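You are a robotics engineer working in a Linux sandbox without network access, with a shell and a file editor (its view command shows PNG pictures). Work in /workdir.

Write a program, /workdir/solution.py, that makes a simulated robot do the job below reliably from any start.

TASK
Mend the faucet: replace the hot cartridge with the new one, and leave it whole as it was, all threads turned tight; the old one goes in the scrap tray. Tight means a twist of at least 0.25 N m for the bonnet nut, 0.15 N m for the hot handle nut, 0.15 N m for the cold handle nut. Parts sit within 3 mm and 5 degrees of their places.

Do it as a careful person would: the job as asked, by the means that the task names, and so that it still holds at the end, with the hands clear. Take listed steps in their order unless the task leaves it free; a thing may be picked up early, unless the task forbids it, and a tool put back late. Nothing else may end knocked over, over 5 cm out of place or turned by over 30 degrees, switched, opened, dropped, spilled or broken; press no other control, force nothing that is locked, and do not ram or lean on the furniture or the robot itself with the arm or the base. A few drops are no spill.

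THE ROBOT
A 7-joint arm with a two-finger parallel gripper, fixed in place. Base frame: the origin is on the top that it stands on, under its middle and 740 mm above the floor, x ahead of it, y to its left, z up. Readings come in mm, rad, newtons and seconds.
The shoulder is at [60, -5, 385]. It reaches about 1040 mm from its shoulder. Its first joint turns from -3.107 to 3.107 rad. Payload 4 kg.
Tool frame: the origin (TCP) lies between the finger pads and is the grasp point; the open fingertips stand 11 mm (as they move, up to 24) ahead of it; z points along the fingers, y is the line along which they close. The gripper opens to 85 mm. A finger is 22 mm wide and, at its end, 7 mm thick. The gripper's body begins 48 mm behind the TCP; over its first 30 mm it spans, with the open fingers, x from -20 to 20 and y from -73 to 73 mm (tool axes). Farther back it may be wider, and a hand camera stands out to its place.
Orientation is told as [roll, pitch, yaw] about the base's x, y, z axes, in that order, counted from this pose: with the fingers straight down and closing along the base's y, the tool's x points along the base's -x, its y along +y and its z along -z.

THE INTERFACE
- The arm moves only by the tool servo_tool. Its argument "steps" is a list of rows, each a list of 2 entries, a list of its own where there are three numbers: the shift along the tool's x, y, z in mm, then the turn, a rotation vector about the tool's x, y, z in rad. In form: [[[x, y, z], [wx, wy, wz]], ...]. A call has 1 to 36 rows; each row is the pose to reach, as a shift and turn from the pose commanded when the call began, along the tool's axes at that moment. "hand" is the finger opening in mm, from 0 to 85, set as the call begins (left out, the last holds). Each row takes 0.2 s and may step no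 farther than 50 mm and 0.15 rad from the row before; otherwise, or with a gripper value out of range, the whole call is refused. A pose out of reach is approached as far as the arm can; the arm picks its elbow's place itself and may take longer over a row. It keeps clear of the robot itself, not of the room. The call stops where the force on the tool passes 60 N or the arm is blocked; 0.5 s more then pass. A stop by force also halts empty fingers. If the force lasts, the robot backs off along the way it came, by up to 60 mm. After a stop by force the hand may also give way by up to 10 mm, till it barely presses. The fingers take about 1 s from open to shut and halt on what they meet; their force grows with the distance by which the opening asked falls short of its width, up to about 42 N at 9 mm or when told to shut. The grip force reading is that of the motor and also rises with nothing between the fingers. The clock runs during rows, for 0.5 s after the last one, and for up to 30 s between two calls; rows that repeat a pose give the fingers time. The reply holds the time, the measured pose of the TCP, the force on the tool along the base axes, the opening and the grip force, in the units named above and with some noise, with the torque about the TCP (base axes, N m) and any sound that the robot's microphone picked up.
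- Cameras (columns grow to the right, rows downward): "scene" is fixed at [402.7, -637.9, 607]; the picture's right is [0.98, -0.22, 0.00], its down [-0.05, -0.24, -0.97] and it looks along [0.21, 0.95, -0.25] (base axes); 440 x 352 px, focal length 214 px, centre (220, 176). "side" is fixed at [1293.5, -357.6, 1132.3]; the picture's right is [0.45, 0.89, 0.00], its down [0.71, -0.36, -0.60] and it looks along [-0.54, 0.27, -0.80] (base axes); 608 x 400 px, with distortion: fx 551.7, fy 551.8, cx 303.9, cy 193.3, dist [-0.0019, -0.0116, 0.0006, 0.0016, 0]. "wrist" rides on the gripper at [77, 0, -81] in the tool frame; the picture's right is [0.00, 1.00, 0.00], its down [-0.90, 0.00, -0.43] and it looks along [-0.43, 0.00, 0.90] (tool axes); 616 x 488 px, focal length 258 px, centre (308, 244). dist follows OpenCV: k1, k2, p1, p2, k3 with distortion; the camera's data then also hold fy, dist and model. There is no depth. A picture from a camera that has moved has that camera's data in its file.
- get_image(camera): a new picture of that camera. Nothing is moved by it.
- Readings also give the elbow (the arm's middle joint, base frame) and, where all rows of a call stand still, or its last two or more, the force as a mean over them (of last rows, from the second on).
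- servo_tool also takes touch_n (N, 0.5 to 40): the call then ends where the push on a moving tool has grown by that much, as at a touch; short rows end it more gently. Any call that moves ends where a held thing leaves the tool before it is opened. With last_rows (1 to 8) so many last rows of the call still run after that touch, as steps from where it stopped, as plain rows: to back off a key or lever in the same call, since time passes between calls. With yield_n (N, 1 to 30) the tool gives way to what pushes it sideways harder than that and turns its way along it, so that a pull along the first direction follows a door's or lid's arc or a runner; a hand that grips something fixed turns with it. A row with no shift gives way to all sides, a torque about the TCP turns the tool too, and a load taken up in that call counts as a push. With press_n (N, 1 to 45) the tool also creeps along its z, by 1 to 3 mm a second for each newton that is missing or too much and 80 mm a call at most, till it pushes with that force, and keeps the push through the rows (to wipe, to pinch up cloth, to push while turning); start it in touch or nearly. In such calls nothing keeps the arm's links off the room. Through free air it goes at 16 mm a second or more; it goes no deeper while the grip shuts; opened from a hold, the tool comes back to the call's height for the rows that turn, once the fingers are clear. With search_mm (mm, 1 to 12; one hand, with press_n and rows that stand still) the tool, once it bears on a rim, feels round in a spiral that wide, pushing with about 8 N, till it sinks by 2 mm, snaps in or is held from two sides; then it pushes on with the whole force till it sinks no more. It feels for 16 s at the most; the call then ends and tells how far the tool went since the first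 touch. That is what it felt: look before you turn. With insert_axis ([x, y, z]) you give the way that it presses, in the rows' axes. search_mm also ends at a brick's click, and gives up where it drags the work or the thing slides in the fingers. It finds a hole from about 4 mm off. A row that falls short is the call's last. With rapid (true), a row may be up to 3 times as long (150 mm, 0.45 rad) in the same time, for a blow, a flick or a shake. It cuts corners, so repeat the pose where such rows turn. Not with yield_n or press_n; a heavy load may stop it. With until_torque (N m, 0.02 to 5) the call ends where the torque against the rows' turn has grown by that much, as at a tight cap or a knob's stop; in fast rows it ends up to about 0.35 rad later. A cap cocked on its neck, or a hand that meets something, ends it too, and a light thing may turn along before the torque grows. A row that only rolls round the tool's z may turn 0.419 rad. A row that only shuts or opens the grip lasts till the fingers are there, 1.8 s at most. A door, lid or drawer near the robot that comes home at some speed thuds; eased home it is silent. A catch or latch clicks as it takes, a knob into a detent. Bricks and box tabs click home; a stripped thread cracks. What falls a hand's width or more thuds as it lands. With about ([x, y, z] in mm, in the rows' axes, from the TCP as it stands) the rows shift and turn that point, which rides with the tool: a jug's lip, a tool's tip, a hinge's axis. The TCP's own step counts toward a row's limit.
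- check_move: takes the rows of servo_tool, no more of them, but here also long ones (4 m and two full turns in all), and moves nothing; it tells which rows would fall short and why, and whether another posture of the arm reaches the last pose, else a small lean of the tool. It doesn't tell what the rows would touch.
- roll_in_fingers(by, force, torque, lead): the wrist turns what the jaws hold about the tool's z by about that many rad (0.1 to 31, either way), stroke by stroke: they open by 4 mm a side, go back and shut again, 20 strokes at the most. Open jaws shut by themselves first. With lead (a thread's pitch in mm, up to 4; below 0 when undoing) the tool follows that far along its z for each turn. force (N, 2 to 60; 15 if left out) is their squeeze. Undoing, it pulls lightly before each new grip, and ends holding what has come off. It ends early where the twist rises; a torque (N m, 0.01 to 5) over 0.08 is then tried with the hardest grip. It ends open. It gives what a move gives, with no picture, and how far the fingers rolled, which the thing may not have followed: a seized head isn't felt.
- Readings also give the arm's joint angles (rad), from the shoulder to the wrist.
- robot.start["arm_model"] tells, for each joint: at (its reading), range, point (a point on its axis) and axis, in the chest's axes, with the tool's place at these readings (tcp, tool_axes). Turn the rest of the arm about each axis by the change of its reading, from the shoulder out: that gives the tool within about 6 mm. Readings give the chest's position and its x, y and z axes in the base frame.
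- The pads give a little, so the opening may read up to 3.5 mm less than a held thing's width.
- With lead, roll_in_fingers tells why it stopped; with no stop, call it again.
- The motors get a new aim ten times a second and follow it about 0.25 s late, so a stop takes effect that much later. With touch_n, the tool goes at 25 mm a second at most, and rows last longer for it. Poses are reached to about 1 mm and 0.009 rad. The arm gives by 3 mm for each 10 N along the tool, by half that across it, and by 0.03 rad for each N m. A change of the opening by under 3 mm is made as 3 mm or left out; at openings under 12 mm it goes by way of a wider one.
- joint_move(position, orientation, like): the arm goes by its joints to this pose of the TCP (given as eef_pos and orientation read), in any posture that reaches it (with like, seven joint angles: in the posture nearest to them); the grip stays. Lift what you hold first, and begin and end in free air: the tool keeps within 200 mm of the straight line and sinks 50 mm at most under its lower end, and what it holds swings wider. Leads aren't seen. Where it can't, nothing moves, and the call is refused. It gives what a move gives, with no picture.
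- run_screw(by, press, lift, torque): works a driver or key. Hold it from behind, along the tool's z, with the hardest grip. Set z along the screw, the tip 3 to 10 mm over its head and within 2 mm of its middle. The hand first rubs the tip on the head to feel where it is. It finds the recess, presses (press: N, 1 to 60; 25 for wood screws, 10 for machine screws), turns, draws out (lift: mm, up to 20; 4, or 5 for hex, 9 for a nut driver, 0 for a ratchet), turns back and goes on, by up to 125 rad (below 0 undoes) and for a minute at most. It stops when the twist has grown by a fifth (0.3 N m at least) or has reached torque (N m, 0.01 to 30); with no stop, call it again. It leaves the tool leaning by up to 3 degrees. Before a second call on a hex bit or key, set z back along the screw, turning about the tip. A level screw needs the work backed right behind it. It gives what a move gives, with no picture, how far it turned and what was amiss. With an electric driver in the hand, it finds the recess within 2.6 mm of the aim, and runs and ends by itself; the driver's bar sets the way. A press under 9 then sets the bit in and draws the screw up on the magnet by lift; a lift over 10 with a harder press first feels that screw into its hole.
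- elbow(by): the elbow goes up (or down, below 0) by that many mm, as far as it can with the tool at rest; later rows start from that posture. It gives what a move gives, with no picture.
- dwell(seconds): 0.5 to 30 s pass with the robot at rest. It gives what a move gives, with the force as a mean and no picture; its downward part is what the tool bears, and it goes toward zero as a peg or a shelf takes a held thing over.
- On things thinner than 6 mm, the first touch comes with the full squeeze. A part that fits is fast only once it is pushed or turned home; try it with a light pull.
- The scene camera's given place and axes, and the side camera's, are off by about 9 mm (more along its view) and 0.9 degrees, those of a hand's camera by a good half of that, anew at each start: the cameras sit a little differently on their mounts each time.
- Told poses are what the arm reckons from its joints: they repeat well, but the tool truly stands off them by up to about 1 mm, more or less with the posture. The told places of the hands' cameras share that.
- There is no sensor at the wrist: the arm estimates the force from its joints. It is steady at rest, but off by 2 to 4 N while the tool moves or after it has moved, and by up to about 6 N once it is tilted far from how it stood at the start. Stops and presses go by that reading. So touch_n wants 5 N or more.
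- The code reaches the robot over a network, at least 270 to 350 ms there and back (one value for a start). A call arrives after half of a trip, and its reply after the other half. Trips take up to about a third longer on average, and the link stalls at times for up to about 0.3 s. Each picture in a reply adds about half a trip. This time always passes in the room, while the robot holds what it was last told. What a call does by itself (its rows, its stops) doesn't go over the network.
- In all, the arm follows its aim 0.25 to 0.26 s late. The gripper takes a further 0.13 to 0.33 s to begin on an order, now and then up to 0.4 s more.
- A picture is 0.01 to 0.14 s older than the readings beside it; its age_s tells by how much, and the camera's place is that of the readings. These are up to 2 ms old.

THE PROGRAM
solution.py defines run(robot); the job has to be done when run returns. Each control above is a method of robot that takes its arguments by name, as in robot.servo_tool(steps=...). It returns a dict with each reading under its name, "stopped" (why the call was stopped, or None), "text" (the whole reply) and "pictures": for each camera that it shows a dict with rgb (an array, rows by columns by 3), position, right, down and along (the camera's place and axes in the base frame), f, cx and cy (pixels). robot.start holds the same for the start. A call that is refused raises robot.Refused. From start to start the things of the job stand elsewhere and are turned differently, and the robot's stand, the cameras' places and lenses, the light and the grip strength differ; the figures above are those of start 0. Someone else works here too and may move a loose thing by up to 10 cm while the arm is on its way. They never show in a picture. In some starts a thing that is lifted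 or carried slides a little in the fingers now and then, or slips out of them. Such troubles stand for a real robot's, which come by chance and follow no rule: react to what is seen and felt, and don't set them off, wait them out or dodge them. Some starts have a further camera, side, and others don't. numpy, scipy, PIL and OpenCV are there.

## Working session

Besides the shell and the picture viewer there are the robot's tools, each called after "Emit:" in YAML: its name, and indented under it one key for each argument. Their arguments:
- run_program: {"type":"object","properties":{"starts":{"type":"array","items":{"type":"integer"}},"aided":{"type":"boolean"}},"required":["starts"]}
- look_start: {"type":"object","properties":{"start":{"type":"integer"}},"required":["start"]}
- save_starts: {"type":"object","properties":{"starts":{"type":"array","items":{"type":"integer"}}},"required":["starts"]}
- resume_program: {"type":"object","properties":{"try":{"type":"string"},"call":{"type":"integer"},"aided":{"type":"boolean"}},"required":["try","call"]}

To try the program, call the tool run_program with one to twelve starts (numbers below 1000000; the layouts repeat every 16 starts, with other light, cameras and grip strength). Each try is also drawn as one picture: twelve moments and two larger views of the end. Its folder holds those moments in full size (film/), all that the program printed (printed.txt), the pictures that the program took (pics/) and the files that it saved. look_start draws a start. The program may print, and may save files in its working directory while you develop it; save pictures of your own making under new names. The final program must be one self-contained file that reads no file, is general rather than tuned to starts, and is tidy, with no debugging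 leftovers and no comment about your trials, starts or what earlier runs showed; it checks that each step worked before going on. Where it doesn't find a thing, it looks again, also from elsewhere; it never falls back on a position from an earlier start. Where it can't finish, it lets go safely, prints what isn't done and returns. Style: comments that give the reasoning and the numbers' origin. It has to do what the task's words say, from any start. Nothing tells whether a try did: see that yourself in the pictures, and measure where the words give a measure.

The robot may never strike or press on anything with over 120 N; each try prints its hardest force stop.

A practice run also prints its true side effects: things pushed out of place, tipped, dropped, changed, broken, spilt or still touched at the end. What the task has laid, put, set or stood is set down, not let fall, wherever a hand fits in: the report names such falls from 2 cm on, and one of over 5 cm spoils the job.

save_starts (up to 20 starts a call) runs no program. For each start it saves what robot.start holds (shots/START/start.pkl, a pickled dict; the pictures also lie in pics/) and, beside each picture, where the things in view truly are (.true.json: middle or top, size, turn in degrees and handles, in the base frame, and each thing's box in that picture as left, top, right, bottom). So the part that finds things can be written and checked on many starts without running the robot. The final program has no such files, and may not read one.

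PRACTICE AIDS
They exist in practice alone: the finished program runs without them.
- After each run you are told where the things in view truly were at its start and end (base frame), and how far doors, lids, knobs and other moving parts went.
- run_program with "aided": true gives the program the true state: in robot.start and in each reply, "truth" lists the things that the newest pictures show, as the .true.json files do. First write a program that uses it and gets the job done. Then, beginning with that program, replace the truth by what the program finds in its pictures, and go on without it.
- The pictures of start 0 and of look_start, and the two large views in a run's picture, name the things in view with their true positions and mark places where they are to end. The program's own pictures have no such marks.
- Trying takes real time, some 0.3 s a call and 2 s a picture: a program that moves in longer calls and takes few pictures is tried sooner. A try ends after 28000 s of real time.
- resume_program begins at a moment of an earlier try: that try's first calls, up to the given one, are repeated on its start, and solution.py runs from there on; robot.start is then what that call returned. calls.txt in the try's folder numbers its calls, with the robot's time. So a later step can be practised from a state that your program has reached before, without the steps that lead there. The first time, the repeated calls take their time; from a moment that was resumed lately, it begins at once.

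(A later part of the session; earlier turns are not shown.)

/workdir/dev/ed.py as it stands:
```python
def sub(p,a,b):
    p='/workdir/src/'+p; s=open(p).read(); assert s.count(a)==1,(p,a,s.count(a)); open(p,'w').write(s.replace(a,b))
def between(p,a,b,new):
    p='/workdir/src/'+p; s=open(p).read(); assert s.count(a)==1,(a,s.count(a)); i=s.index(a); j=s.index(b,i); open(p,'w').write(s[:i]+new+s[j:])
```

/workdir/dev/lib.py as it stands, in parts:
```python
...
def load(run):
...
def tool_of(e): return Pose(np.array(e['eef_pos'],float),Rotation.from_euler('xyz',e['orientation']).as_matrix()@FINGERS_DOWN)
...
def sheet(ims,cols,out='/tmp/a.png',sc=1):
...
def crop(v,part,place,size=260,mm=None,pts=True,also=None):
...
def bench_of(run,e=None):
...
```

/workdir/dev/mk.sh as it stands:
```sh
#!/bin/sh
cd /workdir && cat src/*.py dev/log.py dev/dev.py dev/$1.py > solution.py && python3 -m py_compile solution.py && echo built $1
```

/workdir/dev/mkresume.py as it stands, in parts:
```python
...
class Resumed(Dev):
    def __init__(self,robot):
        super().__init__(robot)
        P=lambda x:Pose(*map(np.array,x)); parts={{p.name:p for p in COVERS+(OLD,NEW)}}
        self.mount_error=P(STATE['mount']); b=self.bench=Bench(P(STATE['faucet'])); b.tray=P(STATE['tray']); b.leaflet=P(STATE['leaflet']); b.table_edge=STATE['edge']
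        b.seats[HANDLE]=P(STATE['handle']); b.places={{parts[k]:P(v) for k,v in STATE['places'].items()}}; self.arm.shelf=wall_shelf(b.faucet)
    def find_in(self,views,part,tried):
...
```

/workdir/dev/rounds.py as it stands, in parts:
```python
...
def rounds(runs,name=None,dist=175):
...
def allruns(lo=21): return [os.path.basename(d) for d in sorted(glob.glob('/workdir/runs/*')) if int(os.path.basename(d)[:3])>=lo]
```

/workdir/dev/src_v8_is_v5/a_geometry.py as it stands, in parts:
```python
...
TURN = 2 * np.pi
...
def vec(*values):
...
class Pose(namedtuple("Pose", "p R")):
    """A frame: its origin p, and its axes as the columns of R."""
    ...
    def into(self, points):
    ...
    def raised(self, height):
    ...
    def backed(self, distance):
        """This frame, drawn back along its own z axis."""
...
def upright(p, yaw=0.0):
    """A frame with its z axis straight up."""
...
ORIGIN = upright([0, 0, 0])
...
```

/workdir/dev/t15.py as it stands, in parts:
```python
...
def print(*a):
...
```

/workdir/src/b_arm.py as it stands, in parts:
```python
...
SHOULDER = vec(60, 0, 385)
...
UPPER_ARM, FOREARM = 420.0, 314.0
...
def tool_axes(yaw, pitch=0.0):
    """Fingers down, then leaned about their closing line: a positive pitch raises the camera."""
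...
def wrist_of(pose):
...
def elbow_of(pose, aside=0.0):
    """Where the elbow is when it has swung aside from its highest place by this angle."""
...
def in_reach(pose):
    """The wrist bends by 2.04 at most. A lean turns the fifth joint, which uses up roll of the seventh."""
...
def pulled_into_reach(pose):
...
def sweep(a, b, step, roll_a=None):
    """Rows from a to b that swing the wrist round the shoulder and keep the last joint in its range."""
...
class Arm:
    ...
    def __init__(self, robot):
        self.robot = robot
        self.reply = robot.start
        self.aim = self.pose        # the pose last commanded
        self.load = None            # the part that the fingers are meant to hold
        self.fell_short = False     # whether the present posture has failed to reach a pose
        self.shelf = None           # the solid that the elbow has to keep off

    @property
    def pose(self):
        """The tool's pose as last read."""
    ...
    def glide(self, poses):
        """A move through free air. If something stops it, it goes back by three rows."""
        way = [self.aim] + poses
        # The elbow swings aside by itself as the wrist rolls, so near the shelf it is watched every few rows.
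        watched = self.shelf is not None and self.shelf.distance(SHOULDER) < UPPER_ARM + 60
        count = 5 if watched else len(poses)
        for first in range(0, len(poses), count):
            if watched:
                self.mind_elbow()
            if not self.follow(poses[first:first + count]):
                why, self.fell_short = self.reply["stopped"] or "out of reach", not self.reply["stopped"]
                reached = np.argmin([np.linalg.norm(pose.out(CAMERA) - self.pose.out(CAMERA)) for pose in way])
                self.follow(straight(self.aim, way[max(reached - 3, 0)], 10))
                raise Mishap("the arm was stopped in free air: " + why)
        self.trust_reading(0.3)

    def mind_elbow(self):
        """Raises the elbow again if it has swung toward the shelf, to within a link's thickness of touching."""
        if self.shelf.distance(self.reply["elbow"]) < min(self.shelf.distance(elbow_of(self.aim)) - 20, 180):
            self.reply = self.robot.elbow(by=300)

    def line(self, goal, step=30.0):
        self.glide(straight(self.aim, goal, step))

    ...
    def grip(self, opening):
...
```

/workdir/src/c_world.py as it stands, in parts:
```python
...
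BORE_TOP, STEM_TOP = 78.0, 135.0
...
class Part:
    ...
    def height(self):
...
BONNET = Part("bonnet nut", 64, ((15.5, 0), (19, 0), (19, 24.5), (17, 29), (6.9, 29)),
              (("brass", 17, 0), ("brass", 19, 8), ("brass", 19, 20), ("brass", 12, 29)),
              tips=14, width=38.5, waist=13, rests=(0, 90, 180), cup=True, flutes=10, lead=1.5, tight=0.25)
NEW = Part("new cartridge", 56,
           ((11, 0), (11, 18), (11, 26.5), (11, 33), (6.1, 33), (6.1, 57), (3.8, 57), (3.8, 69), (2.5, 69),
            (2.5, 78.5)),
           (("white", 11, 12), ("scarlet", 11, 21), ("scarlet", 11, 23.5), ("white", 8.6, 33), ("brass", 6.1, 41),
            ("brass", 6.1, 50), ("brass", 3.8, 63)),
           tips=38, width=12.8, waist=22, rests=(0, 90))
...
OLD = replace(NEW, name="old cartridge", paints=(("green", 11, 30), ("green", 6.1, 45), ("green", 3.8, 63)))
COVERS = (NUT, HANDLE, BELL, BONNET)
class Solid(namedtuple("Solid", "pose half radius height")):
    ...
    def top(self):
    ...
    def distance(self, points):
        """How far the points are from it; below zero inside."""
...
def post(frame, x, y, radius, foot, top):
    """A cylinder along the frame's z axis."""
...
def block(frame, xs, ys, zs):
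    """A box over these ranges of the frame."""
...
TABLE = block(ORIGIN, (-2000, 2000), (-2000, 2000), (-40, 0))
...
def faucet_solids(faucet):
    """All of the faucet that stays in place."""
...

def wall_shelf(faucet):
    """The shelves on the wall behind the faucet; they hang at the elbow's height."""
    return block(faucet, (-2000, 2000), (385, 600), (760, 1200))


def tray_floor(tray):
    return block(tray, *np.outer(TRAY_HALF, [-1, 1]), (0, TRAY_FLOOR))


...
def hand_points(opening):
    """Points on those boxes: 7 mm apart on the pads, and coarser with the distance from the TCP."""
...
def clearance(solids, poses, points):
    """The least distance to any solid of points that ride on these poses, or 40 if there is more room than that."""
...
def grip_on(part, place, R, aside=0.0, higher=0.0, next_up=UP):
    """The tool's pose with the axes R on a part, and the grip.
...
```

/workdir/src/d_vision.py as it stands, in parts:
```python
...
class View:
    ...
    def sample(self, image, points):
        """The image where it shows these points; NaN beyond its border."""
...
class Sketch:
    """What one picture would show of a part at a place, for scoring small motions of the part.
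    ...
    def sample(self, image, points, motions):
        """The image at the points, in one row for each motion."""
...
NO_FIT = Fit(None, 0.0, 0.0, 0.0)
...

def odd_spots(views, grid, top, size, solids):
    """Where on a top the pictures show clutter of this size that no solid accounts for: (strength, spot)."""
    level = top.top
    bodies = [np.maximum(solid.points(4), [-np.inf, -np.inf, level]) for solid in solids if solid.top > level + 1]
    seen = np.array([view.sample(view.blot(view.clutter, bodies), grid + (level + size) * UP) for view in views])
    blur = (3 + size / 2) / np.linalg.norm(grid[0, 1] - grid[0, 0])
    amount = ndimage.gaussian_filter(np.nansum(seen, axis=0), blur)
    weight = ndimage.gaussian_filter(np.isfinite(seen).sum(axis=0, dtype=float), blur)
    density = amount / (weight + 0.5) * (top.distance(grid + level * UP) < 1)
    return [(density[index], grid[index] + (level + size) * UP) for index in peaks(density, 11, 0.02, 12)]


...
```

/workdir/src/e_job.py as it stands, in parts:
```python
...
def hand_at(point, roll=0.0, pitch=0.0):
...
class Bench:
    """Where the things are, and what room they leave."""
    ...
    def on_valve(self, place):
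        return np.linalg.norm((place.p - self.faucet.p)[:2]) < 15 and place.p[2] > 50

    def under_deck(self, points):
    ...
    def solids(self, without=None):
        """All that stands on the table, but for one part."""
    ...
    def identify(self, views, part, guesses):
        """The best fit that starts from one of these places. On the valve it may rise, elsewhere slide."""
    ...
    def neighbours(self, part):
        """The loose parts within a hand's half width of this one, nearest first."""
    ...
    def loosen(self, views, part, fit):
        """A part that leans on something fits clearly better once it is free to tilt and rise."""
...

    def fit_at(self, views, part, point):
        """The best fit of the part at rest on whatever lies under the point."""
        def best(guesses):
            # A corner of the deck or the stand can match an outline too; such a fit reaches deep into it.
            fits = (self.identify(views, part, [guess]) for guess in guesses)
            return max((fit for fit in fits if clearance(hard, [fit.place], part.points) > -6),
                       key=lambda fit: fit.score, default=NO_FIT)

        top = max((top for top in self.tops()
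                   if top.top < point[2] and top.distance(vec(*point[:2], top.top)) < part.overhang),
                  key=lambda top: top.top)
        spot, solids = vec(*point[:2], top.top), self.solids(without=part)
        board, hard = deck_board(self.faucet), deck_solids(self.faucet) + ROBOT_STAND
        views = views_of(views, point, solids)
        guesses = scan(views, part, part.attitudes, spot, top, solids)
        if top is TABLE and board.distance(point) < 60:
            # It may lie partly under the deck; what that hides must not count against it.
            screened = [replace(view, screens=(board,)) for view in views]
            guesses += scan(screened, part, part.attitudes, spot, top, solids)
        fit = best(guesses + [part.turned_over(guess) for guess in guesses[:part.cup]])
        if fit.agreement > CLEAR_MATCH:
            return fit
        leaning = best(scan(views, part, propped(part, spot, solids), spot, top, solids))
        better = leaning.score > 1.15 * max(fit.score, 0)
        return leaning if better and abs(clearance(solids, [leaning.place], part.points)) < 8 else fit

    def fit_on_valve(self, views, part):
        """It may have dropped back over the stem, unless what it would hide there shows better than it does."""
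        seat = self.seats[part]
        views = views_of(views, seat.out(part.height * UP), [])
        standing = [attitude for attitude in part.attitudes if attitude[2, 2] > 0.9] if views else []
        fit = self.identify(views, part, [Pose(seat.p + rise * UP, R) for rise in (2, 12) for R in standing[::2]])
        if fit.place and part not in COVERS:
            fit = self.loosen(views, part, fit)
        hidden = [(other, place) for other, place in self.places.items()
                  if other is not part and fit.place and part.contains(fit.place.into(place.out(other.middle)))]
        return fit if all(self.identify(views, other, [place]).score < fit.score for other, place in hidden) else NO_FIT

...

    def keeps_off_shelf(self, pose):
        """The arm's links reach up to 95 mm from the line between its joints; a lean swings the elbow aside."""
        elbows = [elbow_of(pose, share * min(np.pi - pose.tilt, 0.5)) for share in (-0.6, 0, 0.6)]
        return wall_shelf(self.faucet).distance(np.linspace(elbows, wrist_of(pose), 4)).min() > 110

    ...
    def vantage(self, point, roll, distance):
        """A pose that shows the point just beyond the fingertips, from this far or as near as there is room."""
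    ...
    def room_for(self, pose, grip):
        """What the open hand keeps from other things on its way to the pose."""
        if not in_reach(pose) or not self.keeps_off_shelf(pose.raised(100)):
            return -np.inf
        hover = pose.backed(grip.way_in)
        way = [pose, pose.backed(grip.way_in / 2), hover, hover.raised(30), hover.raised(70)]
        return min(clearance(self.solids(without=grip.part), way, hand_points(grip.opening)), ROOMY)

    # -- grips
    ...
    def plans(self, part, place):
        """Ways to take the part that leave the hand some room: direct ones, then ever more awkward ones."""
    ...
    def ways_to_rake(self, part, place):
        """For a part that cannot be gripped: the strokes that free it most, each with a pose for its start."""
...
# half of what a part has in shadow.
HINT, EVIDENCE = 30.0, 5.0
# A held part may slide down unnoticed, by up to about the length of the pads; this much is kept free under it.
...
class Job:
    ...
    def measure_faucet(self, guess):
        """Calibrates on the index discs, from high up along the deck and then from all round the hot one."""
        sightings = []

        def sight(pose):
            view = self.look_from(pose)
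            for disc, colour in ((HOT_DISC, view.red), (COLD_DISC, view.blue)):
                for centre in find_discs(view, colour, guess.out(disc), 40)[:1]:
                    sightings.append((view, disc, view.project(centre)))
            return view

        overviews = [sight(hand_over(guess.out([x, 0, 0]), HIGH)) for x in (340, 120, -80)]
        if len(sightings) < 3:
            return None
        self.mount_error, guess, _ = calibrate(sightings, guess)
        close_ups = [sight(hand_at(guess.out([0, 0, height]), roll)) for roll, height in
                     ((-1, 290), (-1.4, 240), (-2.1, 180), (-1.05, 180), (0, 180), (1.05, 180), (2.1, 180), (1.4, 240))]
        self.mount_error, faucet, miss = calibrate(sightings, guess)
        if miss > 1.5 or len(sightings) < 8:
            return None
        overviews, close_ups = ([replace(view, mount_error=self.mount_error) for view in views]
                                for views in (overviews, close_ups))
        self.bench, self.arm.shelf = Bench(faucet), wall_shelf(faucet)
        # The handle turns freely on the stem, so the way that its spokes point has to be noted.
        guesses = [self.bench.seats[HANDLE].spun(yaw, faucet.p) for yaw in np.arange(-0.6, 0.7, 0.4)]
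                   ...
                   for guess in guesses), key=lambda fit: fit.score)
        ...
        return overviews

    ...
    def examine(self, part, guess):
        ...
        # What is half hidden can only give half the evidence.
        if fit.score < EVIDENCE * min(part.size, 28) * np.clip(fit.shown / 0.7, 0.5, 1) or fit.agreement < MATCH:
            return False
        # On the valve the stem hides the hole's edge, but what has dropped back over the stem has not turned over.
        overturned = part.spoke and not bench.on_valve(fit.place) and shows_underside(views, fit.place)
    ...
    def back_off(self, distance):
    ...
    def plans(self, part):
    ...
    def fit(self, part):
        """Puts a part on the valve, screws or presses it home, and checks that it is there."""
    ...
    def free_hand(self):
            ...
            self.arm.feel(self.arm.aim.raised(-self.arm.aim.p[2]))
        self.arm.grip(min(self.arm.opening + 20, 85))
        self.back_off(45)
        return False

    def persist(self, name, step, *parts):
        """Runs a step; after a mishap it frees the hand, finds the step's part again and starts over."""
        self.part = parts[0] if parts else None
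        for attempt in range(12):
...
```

```bash
cd /workdir; dev/py <<'E'
d=pickle.load(open('/workdir/runs/068_start212/log.pkl','rb')); F=Pose(*d['faucet']); S=wall_shelf(F)
for e in d['log']:
    if 566<=e['n']<=600:
        if 'eef_pos' in e:
            T=tool_of(e); print(e['n'],e['call'][:6],'/'.join(s for s in e['stack'][1:7] if s not in('rigged','servo','follow')),e['rows'],np.round(T.p).astype(int),np.round(T.axis,2),np.round(e['joint angles'],1),'shelf',round(S.distance(np.array(e['elbow']))),round(S.distance(elbow_of(T))),(e['stopped'] or '')[:40])
        else: print(e['n'],e['call'],e['text'][:60])
E
```

```text
566 servo_ grip/hover/approach/take/take_squarely 1 [ 363 -260  104] [-0. -0. -1.] [-0.6  0.7  0.2  2.  -0.3  0.4  1.7] shelf 224 198 
567 servo_ glide/travel/hover/approach 6 [ 369 -263   96] [-0.11  0.04 -0.99] [-0.5  0.8  0.3  1.9 -0.3  0.6  1.5] shelf 268 215 
568 servo_ glide/travel/hover/approach 6 [ 383 -263   82] [-0.29  0.11 -0.95] [-0.3  1.   0.5  1.6 -0.4  0.9  1.1] shelf 342 253 
569 servo_ glide/travel/hover/approach 6 [ 403 -256   69] [-0.46  0.18 -0.87] [-0.3  1.2  0.6  1.4 -0.4  1.3  0.6] shelf 411 307 
570 servo_ glide/travel/hover/approach 3 [ 408 -255   66] [-0.49  0.19 -0.85] [-0.3  1.2  0.6  1.3 -0.4  1.3  0.5] shelf 422 319 
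571 servo_ glide/line/settle/go_round 2 [ 406 -254   62] [-0.48  0.19 -0.85] [-0.3  1.2  0.6  1.3 -0.4  1.3  0.5] shelf 423 319 
572 servo_ feel/go_round/take/take_squarely 11 [ 388 -248   32] [-0.49  0.19 -0.85] [-0.3  1.2  0.6  1.4 -0.4  1.2  0.6] shelf 436 326 
573 servo_ grip/close_on/take/take_squarely/fit 1 [ 389 -248   31] [-0.49  0.19 -0.85] [-0.3  1.2  0.6  1.4 -0.4  1.2  0.6] shelf 437 328 
574 servo_ glide/lift_off/take/take_squarely 6 [ 389 -247   64] [-0.49  0.19 -0.85] [-0.2  1.2  0.6  1.4 -0.4  1.3  0.6] shelf 422 311 
575 servo_ glide/lift_off/take/take_squarely 4 [ 389 -247   94] [-0.49  0.19 -0.85] [-0.2  1.1  0.6  1.4 -0.4  1.3  0.6] shelf 409 297 
576 check_move every row is in reach
577 servo_ glide/travel/set_down/park 6 [ 371 -285   84] [-0.2   0.08 -0.98] [-0.3  0.9  0.6  1.7 -0.5  0.8  0.8] shelf 341 223 
578 servo_ glide/travel/set_down/park 6 [ 371 -308   68] [ 0.31 -0.12 -0.94] [-1.3  0.9 -0.5  2.2 -0.8 -0.3  1.5] shelf 114 159 
579 elbow glide/travel/set_down/park/park/take_squarely 0 [ 371 -308   68] [ 0.31 -0.12 -0.94] [-1.   0.8 -0.1  2.2  0.5 -0.2  0. ] shelf 136 160 
580 servo_ glide/travel/set_down/park 6 [ 377 -270   51] [ 0.73 -0.29 -0.62] [-1.3  1.4 -0.2  2.5  0.5 -1.4  0.7] shelf 293 284 
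581 servo_ glide/travel/set_down/park 3 [ 376 -255   47] [ 0.79 -0.31 -0.53] [-1.4  1.6 -0.2  2.5  0.6 -1.5  0.9] shelf 368 352 
582 servo_ glide/line/settle/set_down 2 [ 374 -252   45] [ 0.79 -0.31 -0.52] [-1.4  1.6 -0.2  2.5  0.6 -1.5  0.9] shelf 380 365 
583 servo_ feel/set_down/park/park 21 [ 372 -245   25] [ 0.79 -0.32 -0.52] [-1.4  1.7 -0.2  2.5  0.7 -1.6  0.9] shelf 410 397 stopped in row 14: the force on the tool
584 servo_ grip/let_go/set_down/park/park 1 [ 372 -245   25] [ 0.79 -0.31 -0.53] [-1.4  1.6 -0.2  2.5  0.6 -1.6  0.9] shelf 405 391 
585 servo_ glide/line/back_off/let_go 4 [ 343 -244   30] [ 0.79 -0.31 -0.53] [-1.5  1.6 -0.1  2.5  0.8 -1.6  0.9] shelf 406 400 
586 dwell persist/persist/persist/run/run/<module> 0 [ 343 -244   31] [ 0.79 -0.31 -0.53] [-1.5  1.6 -0.1  2.5  0.8 -1.6  0.9] shelf 405 400 
587 servo_ grip/free_hand/persist/persist/persist 1 [ 343 -244   31] [ 0.79 -0.31 -0.53] [-1.5  1.6 -0.1  2.5  0.8 -1.6  0.9] shelf 405 400 
588 servo_ glide/line/back_off/free_hand 5 [ 335 -235   28] [ 0.8  -0.28 -0.53] [-1.4  1.6 -0.   2.5  0.8 -1.6  0.9] shelf 405 404 stopped in row 4: the arm was blocked (u
589 servo_ glide/line/back_off/free_hand 3 [ 343 -244   30] [ 0.8  -0.31 -0.52] [-1.4  1.6 -0.1  2.5  0.8 -1.6  0.9] shelf 404 402 
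590 dwell persist/persist/persist/run/run/<module> 0 [ 343 -244   30] [ 0.8  -0.31 -0.52] [-1.4  1.6 -0.1  2.5  0.8 -1.6  0.9] shelf 404 402 
591 servo_ grip/free_hand/persist/persist/persist 1 [ 343 -244   30] [ 0.79 -0.32 -0.52] [-1.4  1.6 -0.1  2.5  0.8 -1.6  0.9] shelf 408 405 
592 servo_ glide/line/back_off/free_hand 5 [ 317 -237   28] [ 0.8  -0.28 -0.52] [-1.4  1.7  0.1  2.5  0.9 -1.7  0.9] shelf 410 409 stopped in row 5: the arm was blocked (u
593 servo_ glide/line/back_off/free_hand 4 [ 343 -244   30] [ 0.79 -0.32 -0.52] [-1.4  1.6 -0.   2.5  0.8 -1.7  0.8] shelf 406 405 
594 dwell persist/persist/persist/run/run/<module> 0 [ 343 -244   30] [ 0.79 -0.32 -0.52] [-1.4  1.6 -0.   2.5  0.8 -1.7  0.8] shelf 406 405 
595 servo_ grip/free_hand/persist/persist/persist 1 [ 343 -244   30] [ 0.79 -0.32 -0.52] [-1.4  1.6 -0.   2.5  0.8 -1.7  0.8] shelf 406 405 
596 servo_ glide/line/back_off/free_hand 5 [ 308 -248   30] [ 0.79 -0.31 -0.52] [-1.5  1.6  0.1  2.5  0.9 -1.7  0.8] shelf 406 404 
597 dwell persist/persist/persist/run/run/<module> 0 [ 308 -248   30] [ 0.79 -0.32 -0.52] [-1.5  1.6  0.1  2.5  0.9 -1.7  0.8] shelf 406 405 
598 servo_ grip/free_hand/persist/persist/persist 1 [ 308 -248   30] [ 0.79 -0.32 -0.52] [-1.5  1.6  0.1  2.5  0.9 -1.7  0.8] shelf 406 405 
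599 servo_ glide/line/back_off/free_hand 5 [ 298 -237   30] [ 0.8  -0.28 -0.53] [-1.5  1.6  0.2  2.5  1.  -1.7  0.8] shelf 409 404 stopped in row 4: the arm was blocked (u
600 servo_ glide/line/back_off/free_hand 3 [ 308 -249   29] [ 0.79 -0.31 -0.52] [-1.4  1.6  0.1  2.5  0.9 -1.7  0.8] shelf 407 404 
```

View /workdir/runs/068_start212/film.png

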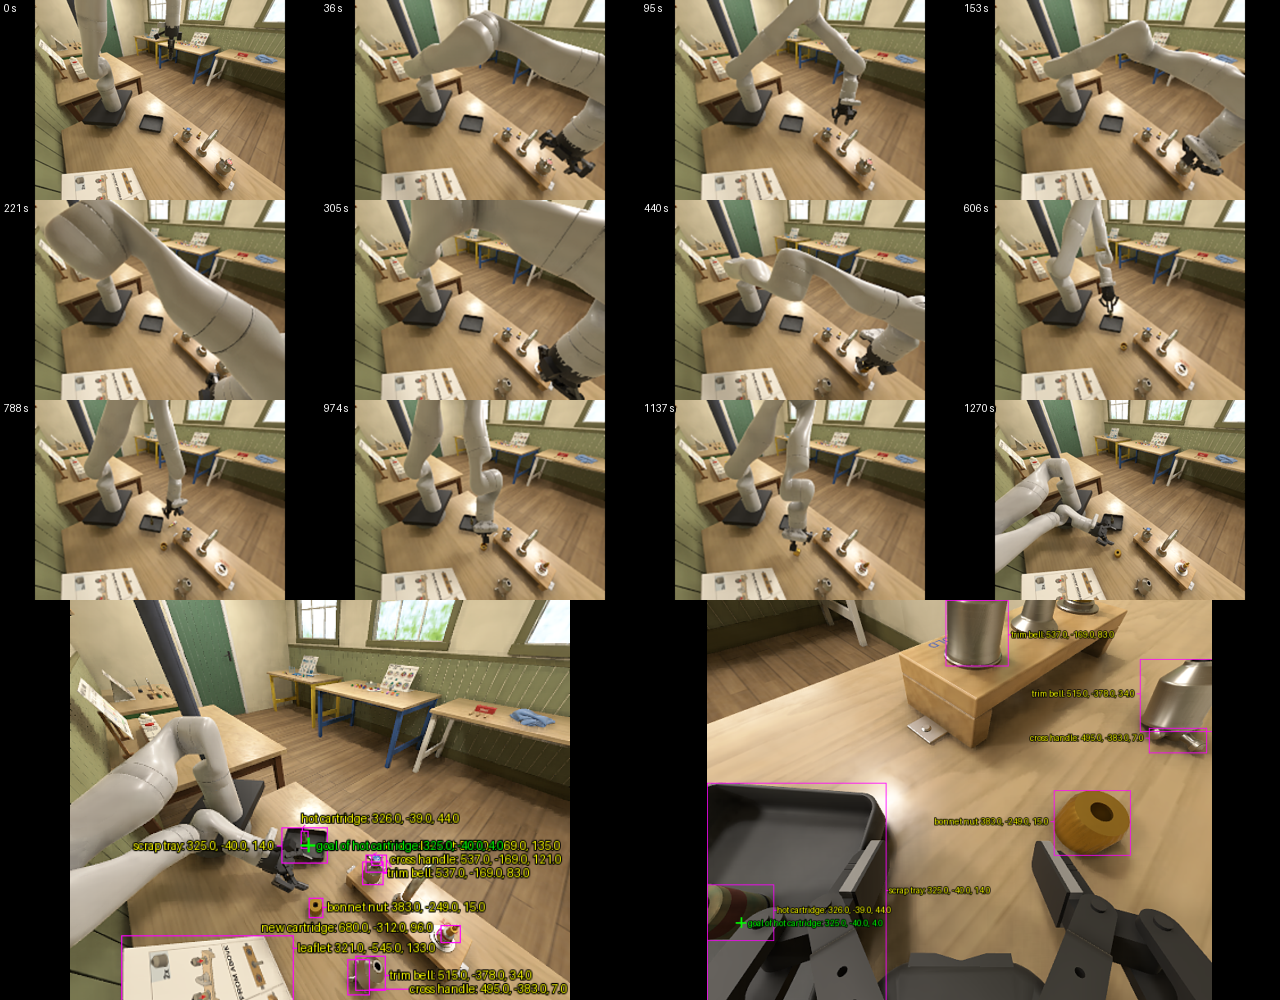

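```bash
cd /workdir && dev/py <<'E'
d=pickle.load(open('/workdir/runs/068_start212/log.pkl','rb')); F=Pose(*d['faucet']); S=wall_shelf(F)
print(F.into(SHOULDER))
for e in d['log']:
    if 578<=e['n']<=600 and 'eef_pos' in e: print(e['n'],np.round(F.into(e['elbow'])),np.round(F.into(elbow_of(tool_of(e)))),np.round(F.into(wrist_of(tool_of(e)))),(e['stopped'] or '')[18:40])
import json
for s in range(16):
    for f in glob.glob(f'/workdir/runs/0[3-6]*_start*/log.pkl'):
        if int(f.split('start')[1].split('/')[0])%16==s:
            D=pickle.load(open(f,'rb'))
            if 'faucet' in D:
                G=Pose(*D['faucet']); ys=[G.into(e['elbow']) for e in D['log'] if 'elbow' in e]; print(s,np.round(G.into(SHOULDER)),np.round(max(ys,key=lambda y:y[1]))); break
E
```

```text
[658.99636386 217.1394027  385.        ]
578 [369. 376. 646.] [354. 252. 672.] [316. 257. 360.] 
579 [357. 283. 670.] [354. 252. 671.] [316. 256. 360.] 
580 [307. 432. 467.] [270. 345. 479.] [467. 280. 243.] 
581 [320. 467. 392.] [266. 363. 408.] [495. 278. 212.] 
582 [322. 468. 380.] [267. 366. 396.] [501. 277. 207.] 
583 [322. 467. 350.] [267. 366. 363.] [508. 274. 185.]  the force on the tool
584 [321. 466. 355.] [266. 364. 370.] [506. 274. 189.] 
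585 [341. 490. 354.] [297. 429. 360.] [527. 294. 194.] 
586 [341. 490. 355.] [297. 429. 360.] [527. 294. 194.] 
587 [341. 490. 355.] [297. 429. 360.] [527. 294. 194.] 
588 [330. 478. 355.] [313. 454. 356.] [534. 303. 193.] the arm was blocked (u
589 [328. 475. 356.] [301. 435. 358.] [528. 297. 191.] 
590 [328. 475. 356.] [301. 435. 358.] [528. 297. 191.] 
591 [328. 475. 352.] [299. 432. 355.] [529. 295. 191.] 
592 [330. 478. 350.] [348. 498. 351.] [548. 317. 190.] the arm was blocked (u
593 [314. 456. 354.] [298. 430. 355.] [529. 294. 192.] 
594 [314. 456. 354.] [298. 431. 355.] [529. 294. 192.] 
595 [314. 456. 354.] [298. 431. 355.] [529. 294. 192.] 
596 [339. 488. 354.] [359. 509. 356.] [550. 323. 192.] 
597 [338. 487. 354.] [358. 508. 355.] [551. 322. 192.] 
598 [338. 487. 354.] [358. 508. 355.] [551. 322. 192.] 
599 [336. 485. 351.] [384. 534. 356.] [560. 331. 193.] the arm was blocked (u
600 [331. 479. 353.] [358. 509. 356.] [550. 323. 191.] 
0 [-389.  -40.  385.] [-164.  163.  676.]
1 [-389.  110.  385.] [-97. 126. 687.]
2 [-339.  -39.  385.] [-66. 148. 645.]
3 [-339.  -40.  385.] [-139.  190.  676.]
4 [658. 218. 385.] [441. 513. 593.]
5 [-290.   10.  385.] [-64. 236. 659.]
6 [-289.  -40.  385.] [-203.  372.  365.]
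7 [-289.  110.  385.] [ 77. 110. 593.]
8 [-340.   11.  385.] [-120.  155.  713.]
9 [-356.  117.  385.] [-97. 272. 678.]
10 [-239.   10.  385.] [-22. 237. 665.]
11 [-406.  -32.  385.] [-164.  218.  622.]
12 [-389.  -40.  385.] [-143.  237.  585.]
13 [-438.   60.  385.] [-190.  303.  622.]
14 [-339.   59.  385.] [-99. 169. 713.]
15 [-339.   10.  385.] [-24. 153. 625.]
```

```bash
cd /workdir && grep -n "shelf" src/*.py && python3 - <<'E'
exec(open('dev/ed.py').read())
between('c_world.py','def wall_shelf(faucet):','def tray_floor','''def wall_gap(faucet, points):
    """The least distance of points from the wall behind the faucet, and from its shelves at the elbow's height."""
    wall, shelves = (block(faucet, (-2000, 2000), (y, 900), (z, 1200)) for y, z in ((535, 0), (385, 760)))
    return min(wall.distance(points).min(), shelves.distance(points).min())


''')
sub('b_arm.py','''        self.shelf = None           # the solid that the elbow has to keep off
''','''        self.faucet = None          # its frame tells where the wall is
''')
sub('b_arm.py','''so near the shelf it is watched every few rows.
        watched = self.shelf is not None and self.shelf.distance(SHOULDER) < UPPER_ARM + 60''','''so near the wall it is watched every few rows.
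        watched = self.faucet is not None and wall_gap(self.faucet, SHOULDER) < UPPER_ARM + 15''')
between('b_arm.py','    def mind_elbow','    def line','''    def mind_elbow(self):
        """Raises the elbow again if it has swung toward the wall, to within a link's thickness of touching."""
        if wall_gap(self.faucet, self.reply["elbow"]) < min(wall_gap(self.faucet, elbow_of(self.aim)) - 20, 180):
            self.reply = self.robot.elbow(by=300)

''')
sub('e_job.py','self.bench, self.arm.shelf = Bench(faucet), wall_shelf(faucet)','self.bench, self.arm.faucet = Bench(faucet), faucet')
sub('e_job.py','return wall_shelf(self.faucet).distance(np.linspace(elbows, wrist_of(pose), 4)).min() > 110','return wall_gap(self.faucet, np.linspace(elbows, wrist_of(pose), 4)) > 110')
sub('e_job.py','''        if not in_reach(pose) or not self.keeps_off_shelf(pose.raised(100)):
            return -np.inf
        hover = pose.backed(grip.way_in)
''','''        hover = pose.backed(grip.way_in)
        if not (in_reach(pose) and self.keeps_off_shelf(pose.raised(100)) and self.keeps_off_shelf(hover)):
            return -np.inf
''')
E
sed -i 's/keeps_off_shelf/keeps_off_wall/g' src/*.py dev/mc2.py; sed -i 's/self.arm.shelf=wall_shelf(b.faucet)/self.arm.faucet=b.faucet/' dev/mkresume.py
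dev/py <<'E'
for y in (-40,10,60,110,117,218): print(y,round(block(ORIGIN,(-2000,2000),(385,600),(760,1200)).distance(vec(0,y,385))),round(wall_gap(ORIGIN,vec(0,y,385))))
run='068_start212'; F,M,E=load(run); e=[x for x in E if x['n']<575][-1]; b=bench_of(run,e)
d=pickle.load(open(f'/workdir/runs/{run}/log.pkl','rb')); L={x['n']:x for x in d['log']}
b.places[BONNET]=upright([383,-249,0]); T=tool_of(L[585]); print(b.keeps_off_wall(T),b.keeps_off_wall(tool_of(L[583])))
def gap(pose):
    elbows = [elbow_of(pose, share * min(np.pi - pose.tilt, 0.5)) for share in (-0.6, 0, 0.6)]
    return wall_gap(F, np.linspace(elbows, wrist_of(pose), 4))
goals=[b.vantage(vec(383,-249,15),r,175) for r in (1.4,0,-1.4)]+[hand_at(F.out([101,-50,250]))]
for g in goals:
    if not g: print(None); continue
    out=[]
    for h in np.arange(30,460,40):
        a,c=(pulled_into_reach(p.raised(max(h-p.p[2],0))) for p in (T,g)); ac=[a]+sweep(a,c,22,None)
        out.append((round(clearance(b.solids()+[TABLE],ac,hand_points(62))),round(min(map(gap,ac[1:])))))
    print(round(gap(g)),out)
E
```

```text
src/b_arm.py:123:        self.shelf = None           # the solid that the elbow has to keep off
src/b_arm.py:198:        # The elbow swings aside by itself as the wrist rolls, so near the shelf it is watched every few rows.
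src/b_arm.py:199:        watched = self.shelf is not None and self.shelf.distance(SHOULDER) < UPPER_ARM + 60
src/b_arm.py:212:        """Raises the elbow again if it has swung toward the shelf, to within a link's thickness of touching."""
src/b_arm.py:213:        if self.shelf.distance(self.reply["elbow"]) < min(self.shelf.distance(elbow_of(self.aim)) - 20, 180):
src/c_world.py:200:def wall_shelf(faucet):
src/e_job.py:153:    def keeps_off_shelf(self, pose):
src/e_job.py:156:        return wall_shelf(self.faucet).distance(np.linspace(elbows, wrist_of(pose), 4)).min() > 110
src/e_job.py:164:            if clearance(solids, across, points) >= 10 and all(map(self.keeps_off_shelf, across[1:])):
src/e_job.py:175:                return pose if self.keeps_off_shelf(pose.raised(40)) else None
src/e_job.py:180:        if not in_reach(pose) or not self.keeps_off_shelf(pose.raised(100)):
src/e_job.py:312:                if (all(map(in_reach, rows)) and self.keeps_off_shelf(hover.raised(60))
src/e_job.py:511:        self.bench, self.arm.shelf = Bench(faucet), wall_shelf(faucet)
-40 567 567
10 530 525
60 496 475
110 465 425
117 461 418
218 411 317
False False
197 [(-2, 41), (-1, 43), (27, 48), (40, 61), (40, 38), (40, 18), (40, 9), (40, 47), (40, 73), (40, 77), (40, 76)]
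210 [(-3, 50), (0, 52), (28, 59), (40, 65), (40, 40), (40, 20), (40, 16), (40, 51), (40, 75), (40, 79), (40, 77)]
229 [(-5, 41), (0, 42), (28, 47), (40, 59), (40, 43), (40, 20), (40, 8), (40, 46), (40, 73), (40, 77), (40, 77)]
323 [(-1, 46), (0, 49), (28, 56), (40, 69), (40, 53), (40, 29), (40, 9), (40, 44), (40, 63), (40, 67), (40, 69)]
```

```bash
cd /workdir && cat > /tmp/q.py <<'E'
exec(open('/workdir/dev/lib.py').read())
from multiprocessing import Pool
def work(run):
    F,M,E=load(run); e=[x for x in E if x['n']<575][-1]; b=bench_of(run,e); b.places.pop(BONNET,None)
    rng=np.random.default_rng(0); n=0; res=[]
    def gap(pose):
        elbows = [elbow_of(pose, share * min(np.pi - pose.tilt, 0.5)) for share in (-0.6, 0, 0.6)]
        return wall_gap(F, np.linspace(elbows, wrist_of(pose), 4))
    def best(T,g):
        out=[-1]
        for h in np.arange(min(T.p[2],g.p[2]),460,20):
            a,c=(pulled_into_reach(p.raised(max(h-p.p[2],0))) for p in (T,g)); ac=[a]+sweep(a,c,22,None)
            if clearance(b.solids()+[TABLE],ac,hand_points(62))>=10:
                out.append(min(map(gap,ac[1:])))
                if out[-1]>110: break
        return round(max(out))
    home=hand_at(F.out([101,-50,250]))
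    while n<120:
        spot=F.out([rng.uniform(-250,500),rng.uniform(-110,300),0]); lean=rng.choice([1.02,-0.5,0,0.6]); pl=upright(spot)
        pose,grip=grip_on(BONNET,pl,tool_axes(rng.uniform(0,TURN),lean))
        if b.room_for(pose,grip)<10 or clearance(b.solids(),[pl],BONNET.points)<10: continue
        n+=1; T=pulled_into_reach(pose.backed(grip.way_in)); b.places[BONNET]=pl
        g=b.vantage(spot,rng.choice([1.4,-1.4]),175)
        if g and best(T,g)<=110: res.append((np.round(F.into(spot)).tolist(),lean,round(gap(T)),best(T,g),best(T,home),best(home,g)))
        del b.places[BONNET]
    return run,res
with Pool(2) as P:
    for run,res in P.map(work,['068_start212','063_start201']):
        print(run,len(res))
        for r in res: print(r)
E
python3 /tmp/q.py
```

```text
068_start212 0
063_start201 0
```

```bash
cd /workdir && grep -h "EXAMINE NO" runs/0[3-6]*/printed.txt | awk '$(NF-1)>=0.22' | cut -c1-110; cat > /tmp/q.py <<'E'
exec(open('/workdir/dev/rounds.py').read())
ims=[]
for run,n,part,b,views,pt,t in rounds(['068_start211'],'old cartridge'):
    if n==227: ims+=[crop(v,part,upright(np.array(t['centre'])-part.middle),300,mm=130,pts=False) for v in views]
for run,n,part,b,views,pt,t in rounds(['068_start210'],'new cartridge'):
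    if n==282:
        f=b.fit_at(views,part,pt); ims+=[crop(v,part,f.place,300,mm=130,pts=False) for v in views]
        print(f[1:],b.places[OLD].p,f.place.p,b.places[OLD].axis,f.place.axis)
sheet(ims,3)
# falls in 210
d=pickle.load(open('/workdir/runs/068_start210/log.pkl','rb')); last={}
for e in d['log']:
    for t in e.get('truth') or []:
        if t['name'] in('trim bell','hot cartridge') and abs(t['centre'][0]-601)+abs(t['centre'][1]-40)>4:
            z=t['centre'][2]; l=last.get(t['name'])
            if l and l[1]-z>12 and e['args'].get('hand') is not None: print(t['name'],l,e['n'],z,e['stack'][:5])
            last[t['name']]=(e['n'],z)
E
python3 /tmp/q.py
```

```text
  505 EXAMINE NO trim bell off [-1.0, -13.0, -1.0] t 90 vs 91 0.27 114
  1012 EXAMINE NO bonnet nut off [2.0, 0.0, 4.0] t 90 vs 0 0.30 212
  763 EXAMINE NO new cartridge off [157.0, 271.0, -62.0] t 50 vs 0 0.44 136
  30 EXAMINE NO new cartridge off [359.0, -126.0, 29.0] t 0 vs 90 0.55 15
  298 EXAMINE NO old cartridge [673.0, 277.0, 11.0] t 90 0.36 47
  96 EXAMINE NO handle nut off [5.0, 76.0, -53.0] t 180 vs 0 0.24 59
  492 EXAMINE NO cross handle off [0.0, -1.0, 0.0] t 126 vs 52 0.33 132
  215 EXAMINE NO old cartridge off [-2.0, -2.0, 10.0] t 90 vs 86 0.25 106
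  227 EXAMINE NO old cartridge off [-0.0, -1.0, 10.0] t 90 vs 85 0.27 117
  165 EXAMINE NO handle nut off [-260.0, -617.0, -793.0] t 0 vs 0 0.22 54
(np.float64(334.19975077873016), np.float64(0.5450147134573627), np.float64(0.9632336887573125)) [787.86352437 113.72059438  14.93359055] [788.64743142 113.50171339  15.        ] [ 0.76841209 -0.63994845  0.00297349] [ 7.65313479e-01 -6.43657734e-01  2.22044605e-16]
trim bell (117, 207.0) 118 24.0 ['servo', 'rigged', 'follow', 'rigged', 'follow']
```

View /tmp/a.png

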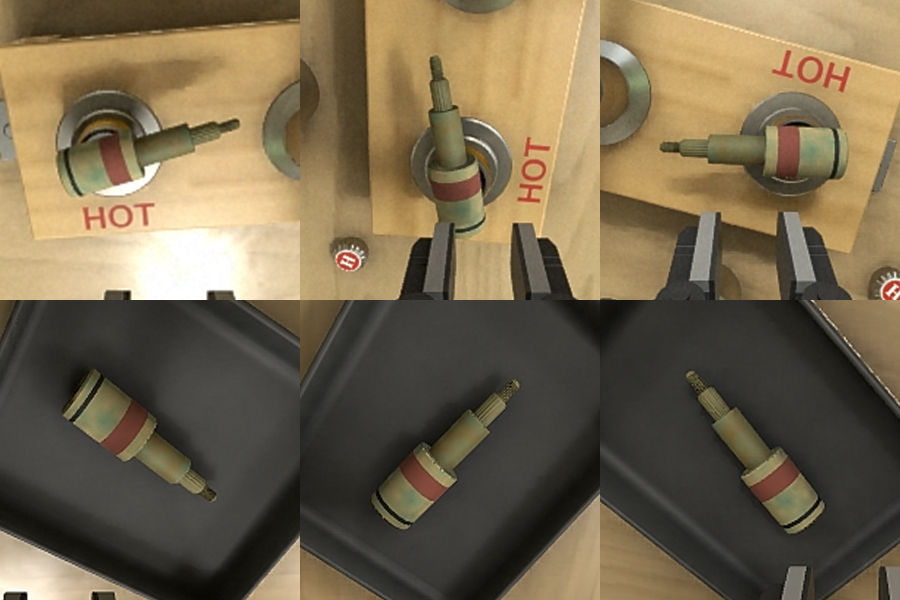

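```bash
cd /workdir && cat > /tmp/q.py <<'E'
exec(open('/workdir/dev/rounds.py').read())
from multiprocessing import Pool
def paint(views,part,place,sol):
    out={}
    for v in views:
        s=Sketch(v,part,place,sol)
        for (c,_,_),(im,dots) in zip(part.paints,s.paints):
            if len(dots): out.setdefault(c,[]).extend(v.sample(im,dots))
    return {c:float(np.nanmean(x)) for c,x in out.items()}
def work(run):
    out=[]
    for name in ('old cartridge','new cartridge'):
        for k,(run_,n,part,b,views,pt,t) in enumerate(rounds([run],name)):
            if k>(2 if name[0]=='o' else 0 if run!='068_start210' else 4): break
            if run!='068_start210' and (not t or np.linalg.norm(np.array(t['centre'])-pt)>12): continue
            f=b.fit_at(views,part,pt)
            if f.score<100: continue
            sol=b.solids(without=part); sol=faucet_solids(b.faucet)
            p={**paint(views,NEW,f.place,sol),**paint(views,OLD,f.place,sol)}
            out.append((name[:3],run,n,*[round(p.get(c,np.nan),2) for c in('white','brass','green')]))
    return out
with Pool(2) as P: R=sum(P.map(work,allruns(28),1),[])
for r in R:
    if r[0]=='old' or r[1]=='068_start210': print(r)
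N=np.array([r[3:] for r in R if r[0]=='new' and r[1]!='068_start210']); print(len(N),np.nanmin(N,0),np.nanmedian(N,0),np.nanmax(N,0))
E
python3 /tmp/q.py 2>&1 | tail -40
```

```text
('old', '063_start200', 219, 0.08, 0.0, 0.49)
('old', '063_start200', 225, 0.09, 0.0, 0.5)
('old', '063_start200', 276, 0.04, 0.0, 0.69)
('old', '063_start202', 262, 0.02, 0.0, 0.56)
('old', '063_start202', 268, 0.03, 0.0, 0.56)
('old', '063_start204', 215, 0.01, 0.0, 0.4)
('old', '063_start204', 221, 0.03, 0.0, 0.42)
('old', '063_start205', 258, 0.0, 0.0, 0.29)
('old', '063_start205', 264, 0.0, 0.0, 0.28)
('old', '063_start205', 293, 0.0, 0.0, 0.28)
('old', '065_start204', 12, 0.01, 0.0, 0.42)
('old', '065_start204', 18, 0.02, 0.0, 0.43)
('old', '068_start209', 360, 0.0, 0.0, 0.13)
('old', '068_start209', 370, 0.0, 0.0, 0.11)
('old', '068_start210', 212, 0.11, 0.0, 0.36)
('old', '068_start210', 218, 0.12, 0.0, 0.37)
('old', '068_start210', 233, 0.12, 0.0, 0.38)
('new', '068_start210', 30, 0.69, 0.41, 0.01)
('new', '068_start210', 282, 0.16, 0.0, 0.65)
('new', '068_start210', 288, 0.16, 0.0, 0.65)
('new', '068_start210', 321, 0.07, 0.0, 0.39)
('new', '068_start210', 327, 0.07, 0.0, 0.39)
('old', '068_start213', 204, 0.1, 0.0, 0.07)
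('old', '068_start213', 210, 0.1, 0.0, 0.06)
('old', '068_start213', 230, 0.12, 0.0, 0.05)
45 [0.   0.32 0.  ] [0.7  0.43 0.01] [0.82 0.93 0.06]
```

```bash
cd /workdir && python3 - <<'E'
exec(open('dev/ed.py').read())
sub('d_vision.py','''def odd_spots(''','''def looks_new(views, cartridge, solids):
    """A third or more of the new cartridge's shank shows as bright brass, and none of the old one's."""
    shank = replace(NEW, paints=tuple(paint for paint in NEW.paints if paint[0] == "brass"))
    brass = np.concatenate([view.sample(image, dots) for view in views
                            for image, dots in Sketch(view, shank, cartridge, solids).paints])
    return np.nansum(brass) > 0.1 * np.isfinite(brass).sum()


def odd_spots(''')
between('e_job.py','    def fit_at(self','        board, hard =','''    def fit_at(self, views, part, point):
        """The best fit of the part at rest on whatever lies under the point."""
        tops = [max((top for top in self.tops()
                     if top.top < point[2] and top.distance(vec(*point[:2], top.top)) < part.overhang),
                    key=lambda top: top.top)]
        # A cartridge can also lie across the mouth of the empty valve.
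        mouth = post(self.faucet, 0, 0, 12, 55, BORE_TOP - 4)
        tops += [mouth] if part not in COVERS and mouth.distance(point) < 35 else []
        return max((self.fit_on(views, part, point, top) for top in tops), key=lambda fit: fit.score)

    def fit_on(self, views, part, point, top):
        """The best fit of the part on a top near the point: flat on it, or else propped against something."""
        def best(guesses):
            # A corner of the deck or the stand can match an outline too; such a fit reaches deep into it.
            fits = (self.identify(views, part, [guess]) for guess in guesses)
            return max((fit for fit in fits if clearance(hard, [fit.place], part.points) > -6),
                       key=lambda fit: fit.score, default=NO_FIT)

        spot, solids = vec(*point[:2], top.top), self.solids(without=part)
''')
sub('e_job.py','''[:2]) < 15 and place.p[2] > 50
''','''[:2]) < 15 and place.p[2] > 50 and place.tilt < 1
''')
sub('e_job.py','''    def fit_on_valve(self''','''    def mistaken(self, views, part, place):
        """Whether it is the other cartridge, which has the same shape, that is at this place."""
        other = self.places.get({OLD: NEW, NEW: OLD}.get(part))
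        nearby = other and not self.on_valve(other) and np.linalg.norm(other.p - place.p) < 180
        return bool(nearby) and looks_new(views, place, faucet_solids(self.faucet)) != (part is NEW)

    def fit_on_valve(self''')
sub('e_job.py','''        # On the valve the stem hides''','''        if bench.mistaken(views, part, fit.place):
            return False
        # On the valve the stem hides''')
sub('e_job.py','HINT, EVIDENCE = 30.0, 5.0','HINT, EVIDENCE = 30.0, 5.0')
sub('e_job.py','EVIDENCE * min(part.size, 28)','EVIDENCE * min(part.size, 22)')
sub('e_job.py','''        self.arm.grip(min(self.arm.opening + 20, 85))
        self.back_off(45)
''','''        self.arm.grip(min(self.arm.opening + 20, 85))
        # Back along the fingers, unless that takes the arm toward the wall or beyond its reach.
        goal = self.arm.aim.backed(45)
        if not (self.bench and in_reach(goal) and self.bench.keeps_off_wall(goal)):
            goal = pulled_into_reach(self.arm.aim.raised(45))
        self.arm.line(goal, 10)
''')
E
cat > /tmp/q.py <<'E'
exec(open('/workdir/dev/rounds.py').read())
import time
for run,name,N in (('068_start211','old cartridge',227),('068_start210','new cartridge',282),('068_start208','cross handle',492)):
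    for run,n,part,b,views,pt,t in rounds([run],name):
        if n!=N: continue
        f=b.loosen(views,part,b.fit_at(views,part,pt)); print(f[1:],b.mistaken(views,part,f.place)); b.places[part]=pl=f.place; F=b.faucet; t0=time.time()
        p=next(b.plans(part,pl),None)
        print(run,n,name,np.round(F.into(pl.out(part.middle))),np.round(F.R.T@pl.axis,2),'plan',p and (round(p.room),np.round(F.R.T@p.pose.axis,2)),[o.name for o in b.neighbours(part)])
        for pose,stroke,gain,op in islice(b.ways_to_rake(part,pl),1):
            print('   rake',np.round(F.R.T@gain),op,'tips',np.round(pl.into(pose.out([0,0,24]))),'z',np.round(F.R.T@pose.axis,2),'y',np.round(F.R.T@pose.R[:,1],2),round(time.time()-t0,1))
        break
E
python3 /tmp/q.py
```

```text
(np.float64(315.92793962518573), np.float64(0.4698273569978906), np.float64(0.9826187737294945)) False
068_start211 227 old cartridge [21.  6. 83.] [ 0.97  0.22 -0.05] plan (6, array([ 0.,  0., -1.])) []
   rake [43. 25.  0.] 52 tips [ 9.  0. 22.] z [ 0.  0. -1.] y [-0.39 -0.92  0.  ] 0.2
(np.float64(334.19975077873016), np.float64(0.5450147134573627), np.float64(0.9632336887573125)) True
068_start210 282 new cartridge [420.  48.  15.] [ 0.77 -0.64  0.  ] plan (12, array([ 0.12, -0.1 , -0.99])) ['old cartridge']
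(np.float64(132.00787399493151), np.float64(0.3284423716915138), np.float64(1.0)) False
068_start208 492 cross handle [-64. 240.  20.] [ 0.23 -0.75  0.62] plan None []
   rake [ 25. -43.   0.] 53 tips [-2. -3.  4.] z [-0.13  0.7  -0.7 ] y [0.98 0.19 0.  ] 1.7
```

```bash
cd /workdir; python3 dev/mkresume.py 068_start211 203 5 1
```

```text
built t16
['new cartridge', 'handle nut', 'cross handle', 'trim bell', 'bonnet nut']
```

Emit:
resume_program:
  try: "068_start211"
  call: 203
  aided: true

```text
start 211: the program ran to its end; ended at 592 s after 37 calls; force stops 0; side effects: none; picture: runs/069_start211/film.png
truly, at the start (base frame, mm): new cartridge middle [710.0, -22.0, 40.0], turned 145.0 degrees; trim bell middle [399.0, 40.0, 83.0], turned 0.0 degrees; cross handle middle [399.0, 40.0, 121.0], turned 0.0 degrees; trim bell middle [601.0, 40.0, 83.0], turned 0.0 degrees; cross handle middle [601.0, 40.0, 121.0], turned 0.0 degrees; hot handle nut middle [399.0, 40.0, 135.0], turned 0.0 degrees; cold handle nut middle [601.0, 40.0, 135.0], turned 0.0 degrees; scrap tray inside top [814.0, 170.0, 4.0], turned 2.0 degrees
truly, at the end (base frame, mm): new cartridge middle [710.0, -22.0, 40.0], turned 145.0 degrees; trim bell middle [419.0, 158.0, 28.0], turned 15.0 degrees; cross handle middle [330.0, 203.0, 7.0], turned 0.0 degrees; trim bell middle [601.0, 40.0, 83.0], turned 0.0 degrees; cross handle middle [601.0, 40.0, 121.0], turned 0.0 degrees; bonnet nut middle [668.0, 276.0, 15.0], turned 31.0 degrees; hot handle nut middle [300.0, 117.0, 7.0], turned -24.0 degrees; cold handle nut middle [601.0, 40.0, 135.0], turned 0.0 degrees; hot cartridge middle [812.0, 175.0, 15.0], turned -92.0 degrees; scrap tray inside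 top [814.0, 170.0, 4.0], turned 2.0 degrees; scrap tray middle [814.0, 170.0, 14.0], turned 2.0 degrees
  12 examine old cartridge off [-1.0, -0.0, -0.0] t 90 vs 90 0.44 281
  18 examine old cartridge off [-1.0, -0.0, -0.0] t 90 vs 90 0.44 280
  35 track old cartridge off [-1.0, 1.0, -0.0] t 90 vs 90 0.48 shown 1.00
The faucet is mended.
calls 37 cpu 34
```

```bash
cd /workdir && sed -i 's/^SEED=1;/SEED=2;/' dev/t15.py; sh dev/mk.sh t15; awk 'length>120' src/*.py
```

```text
built t15
```

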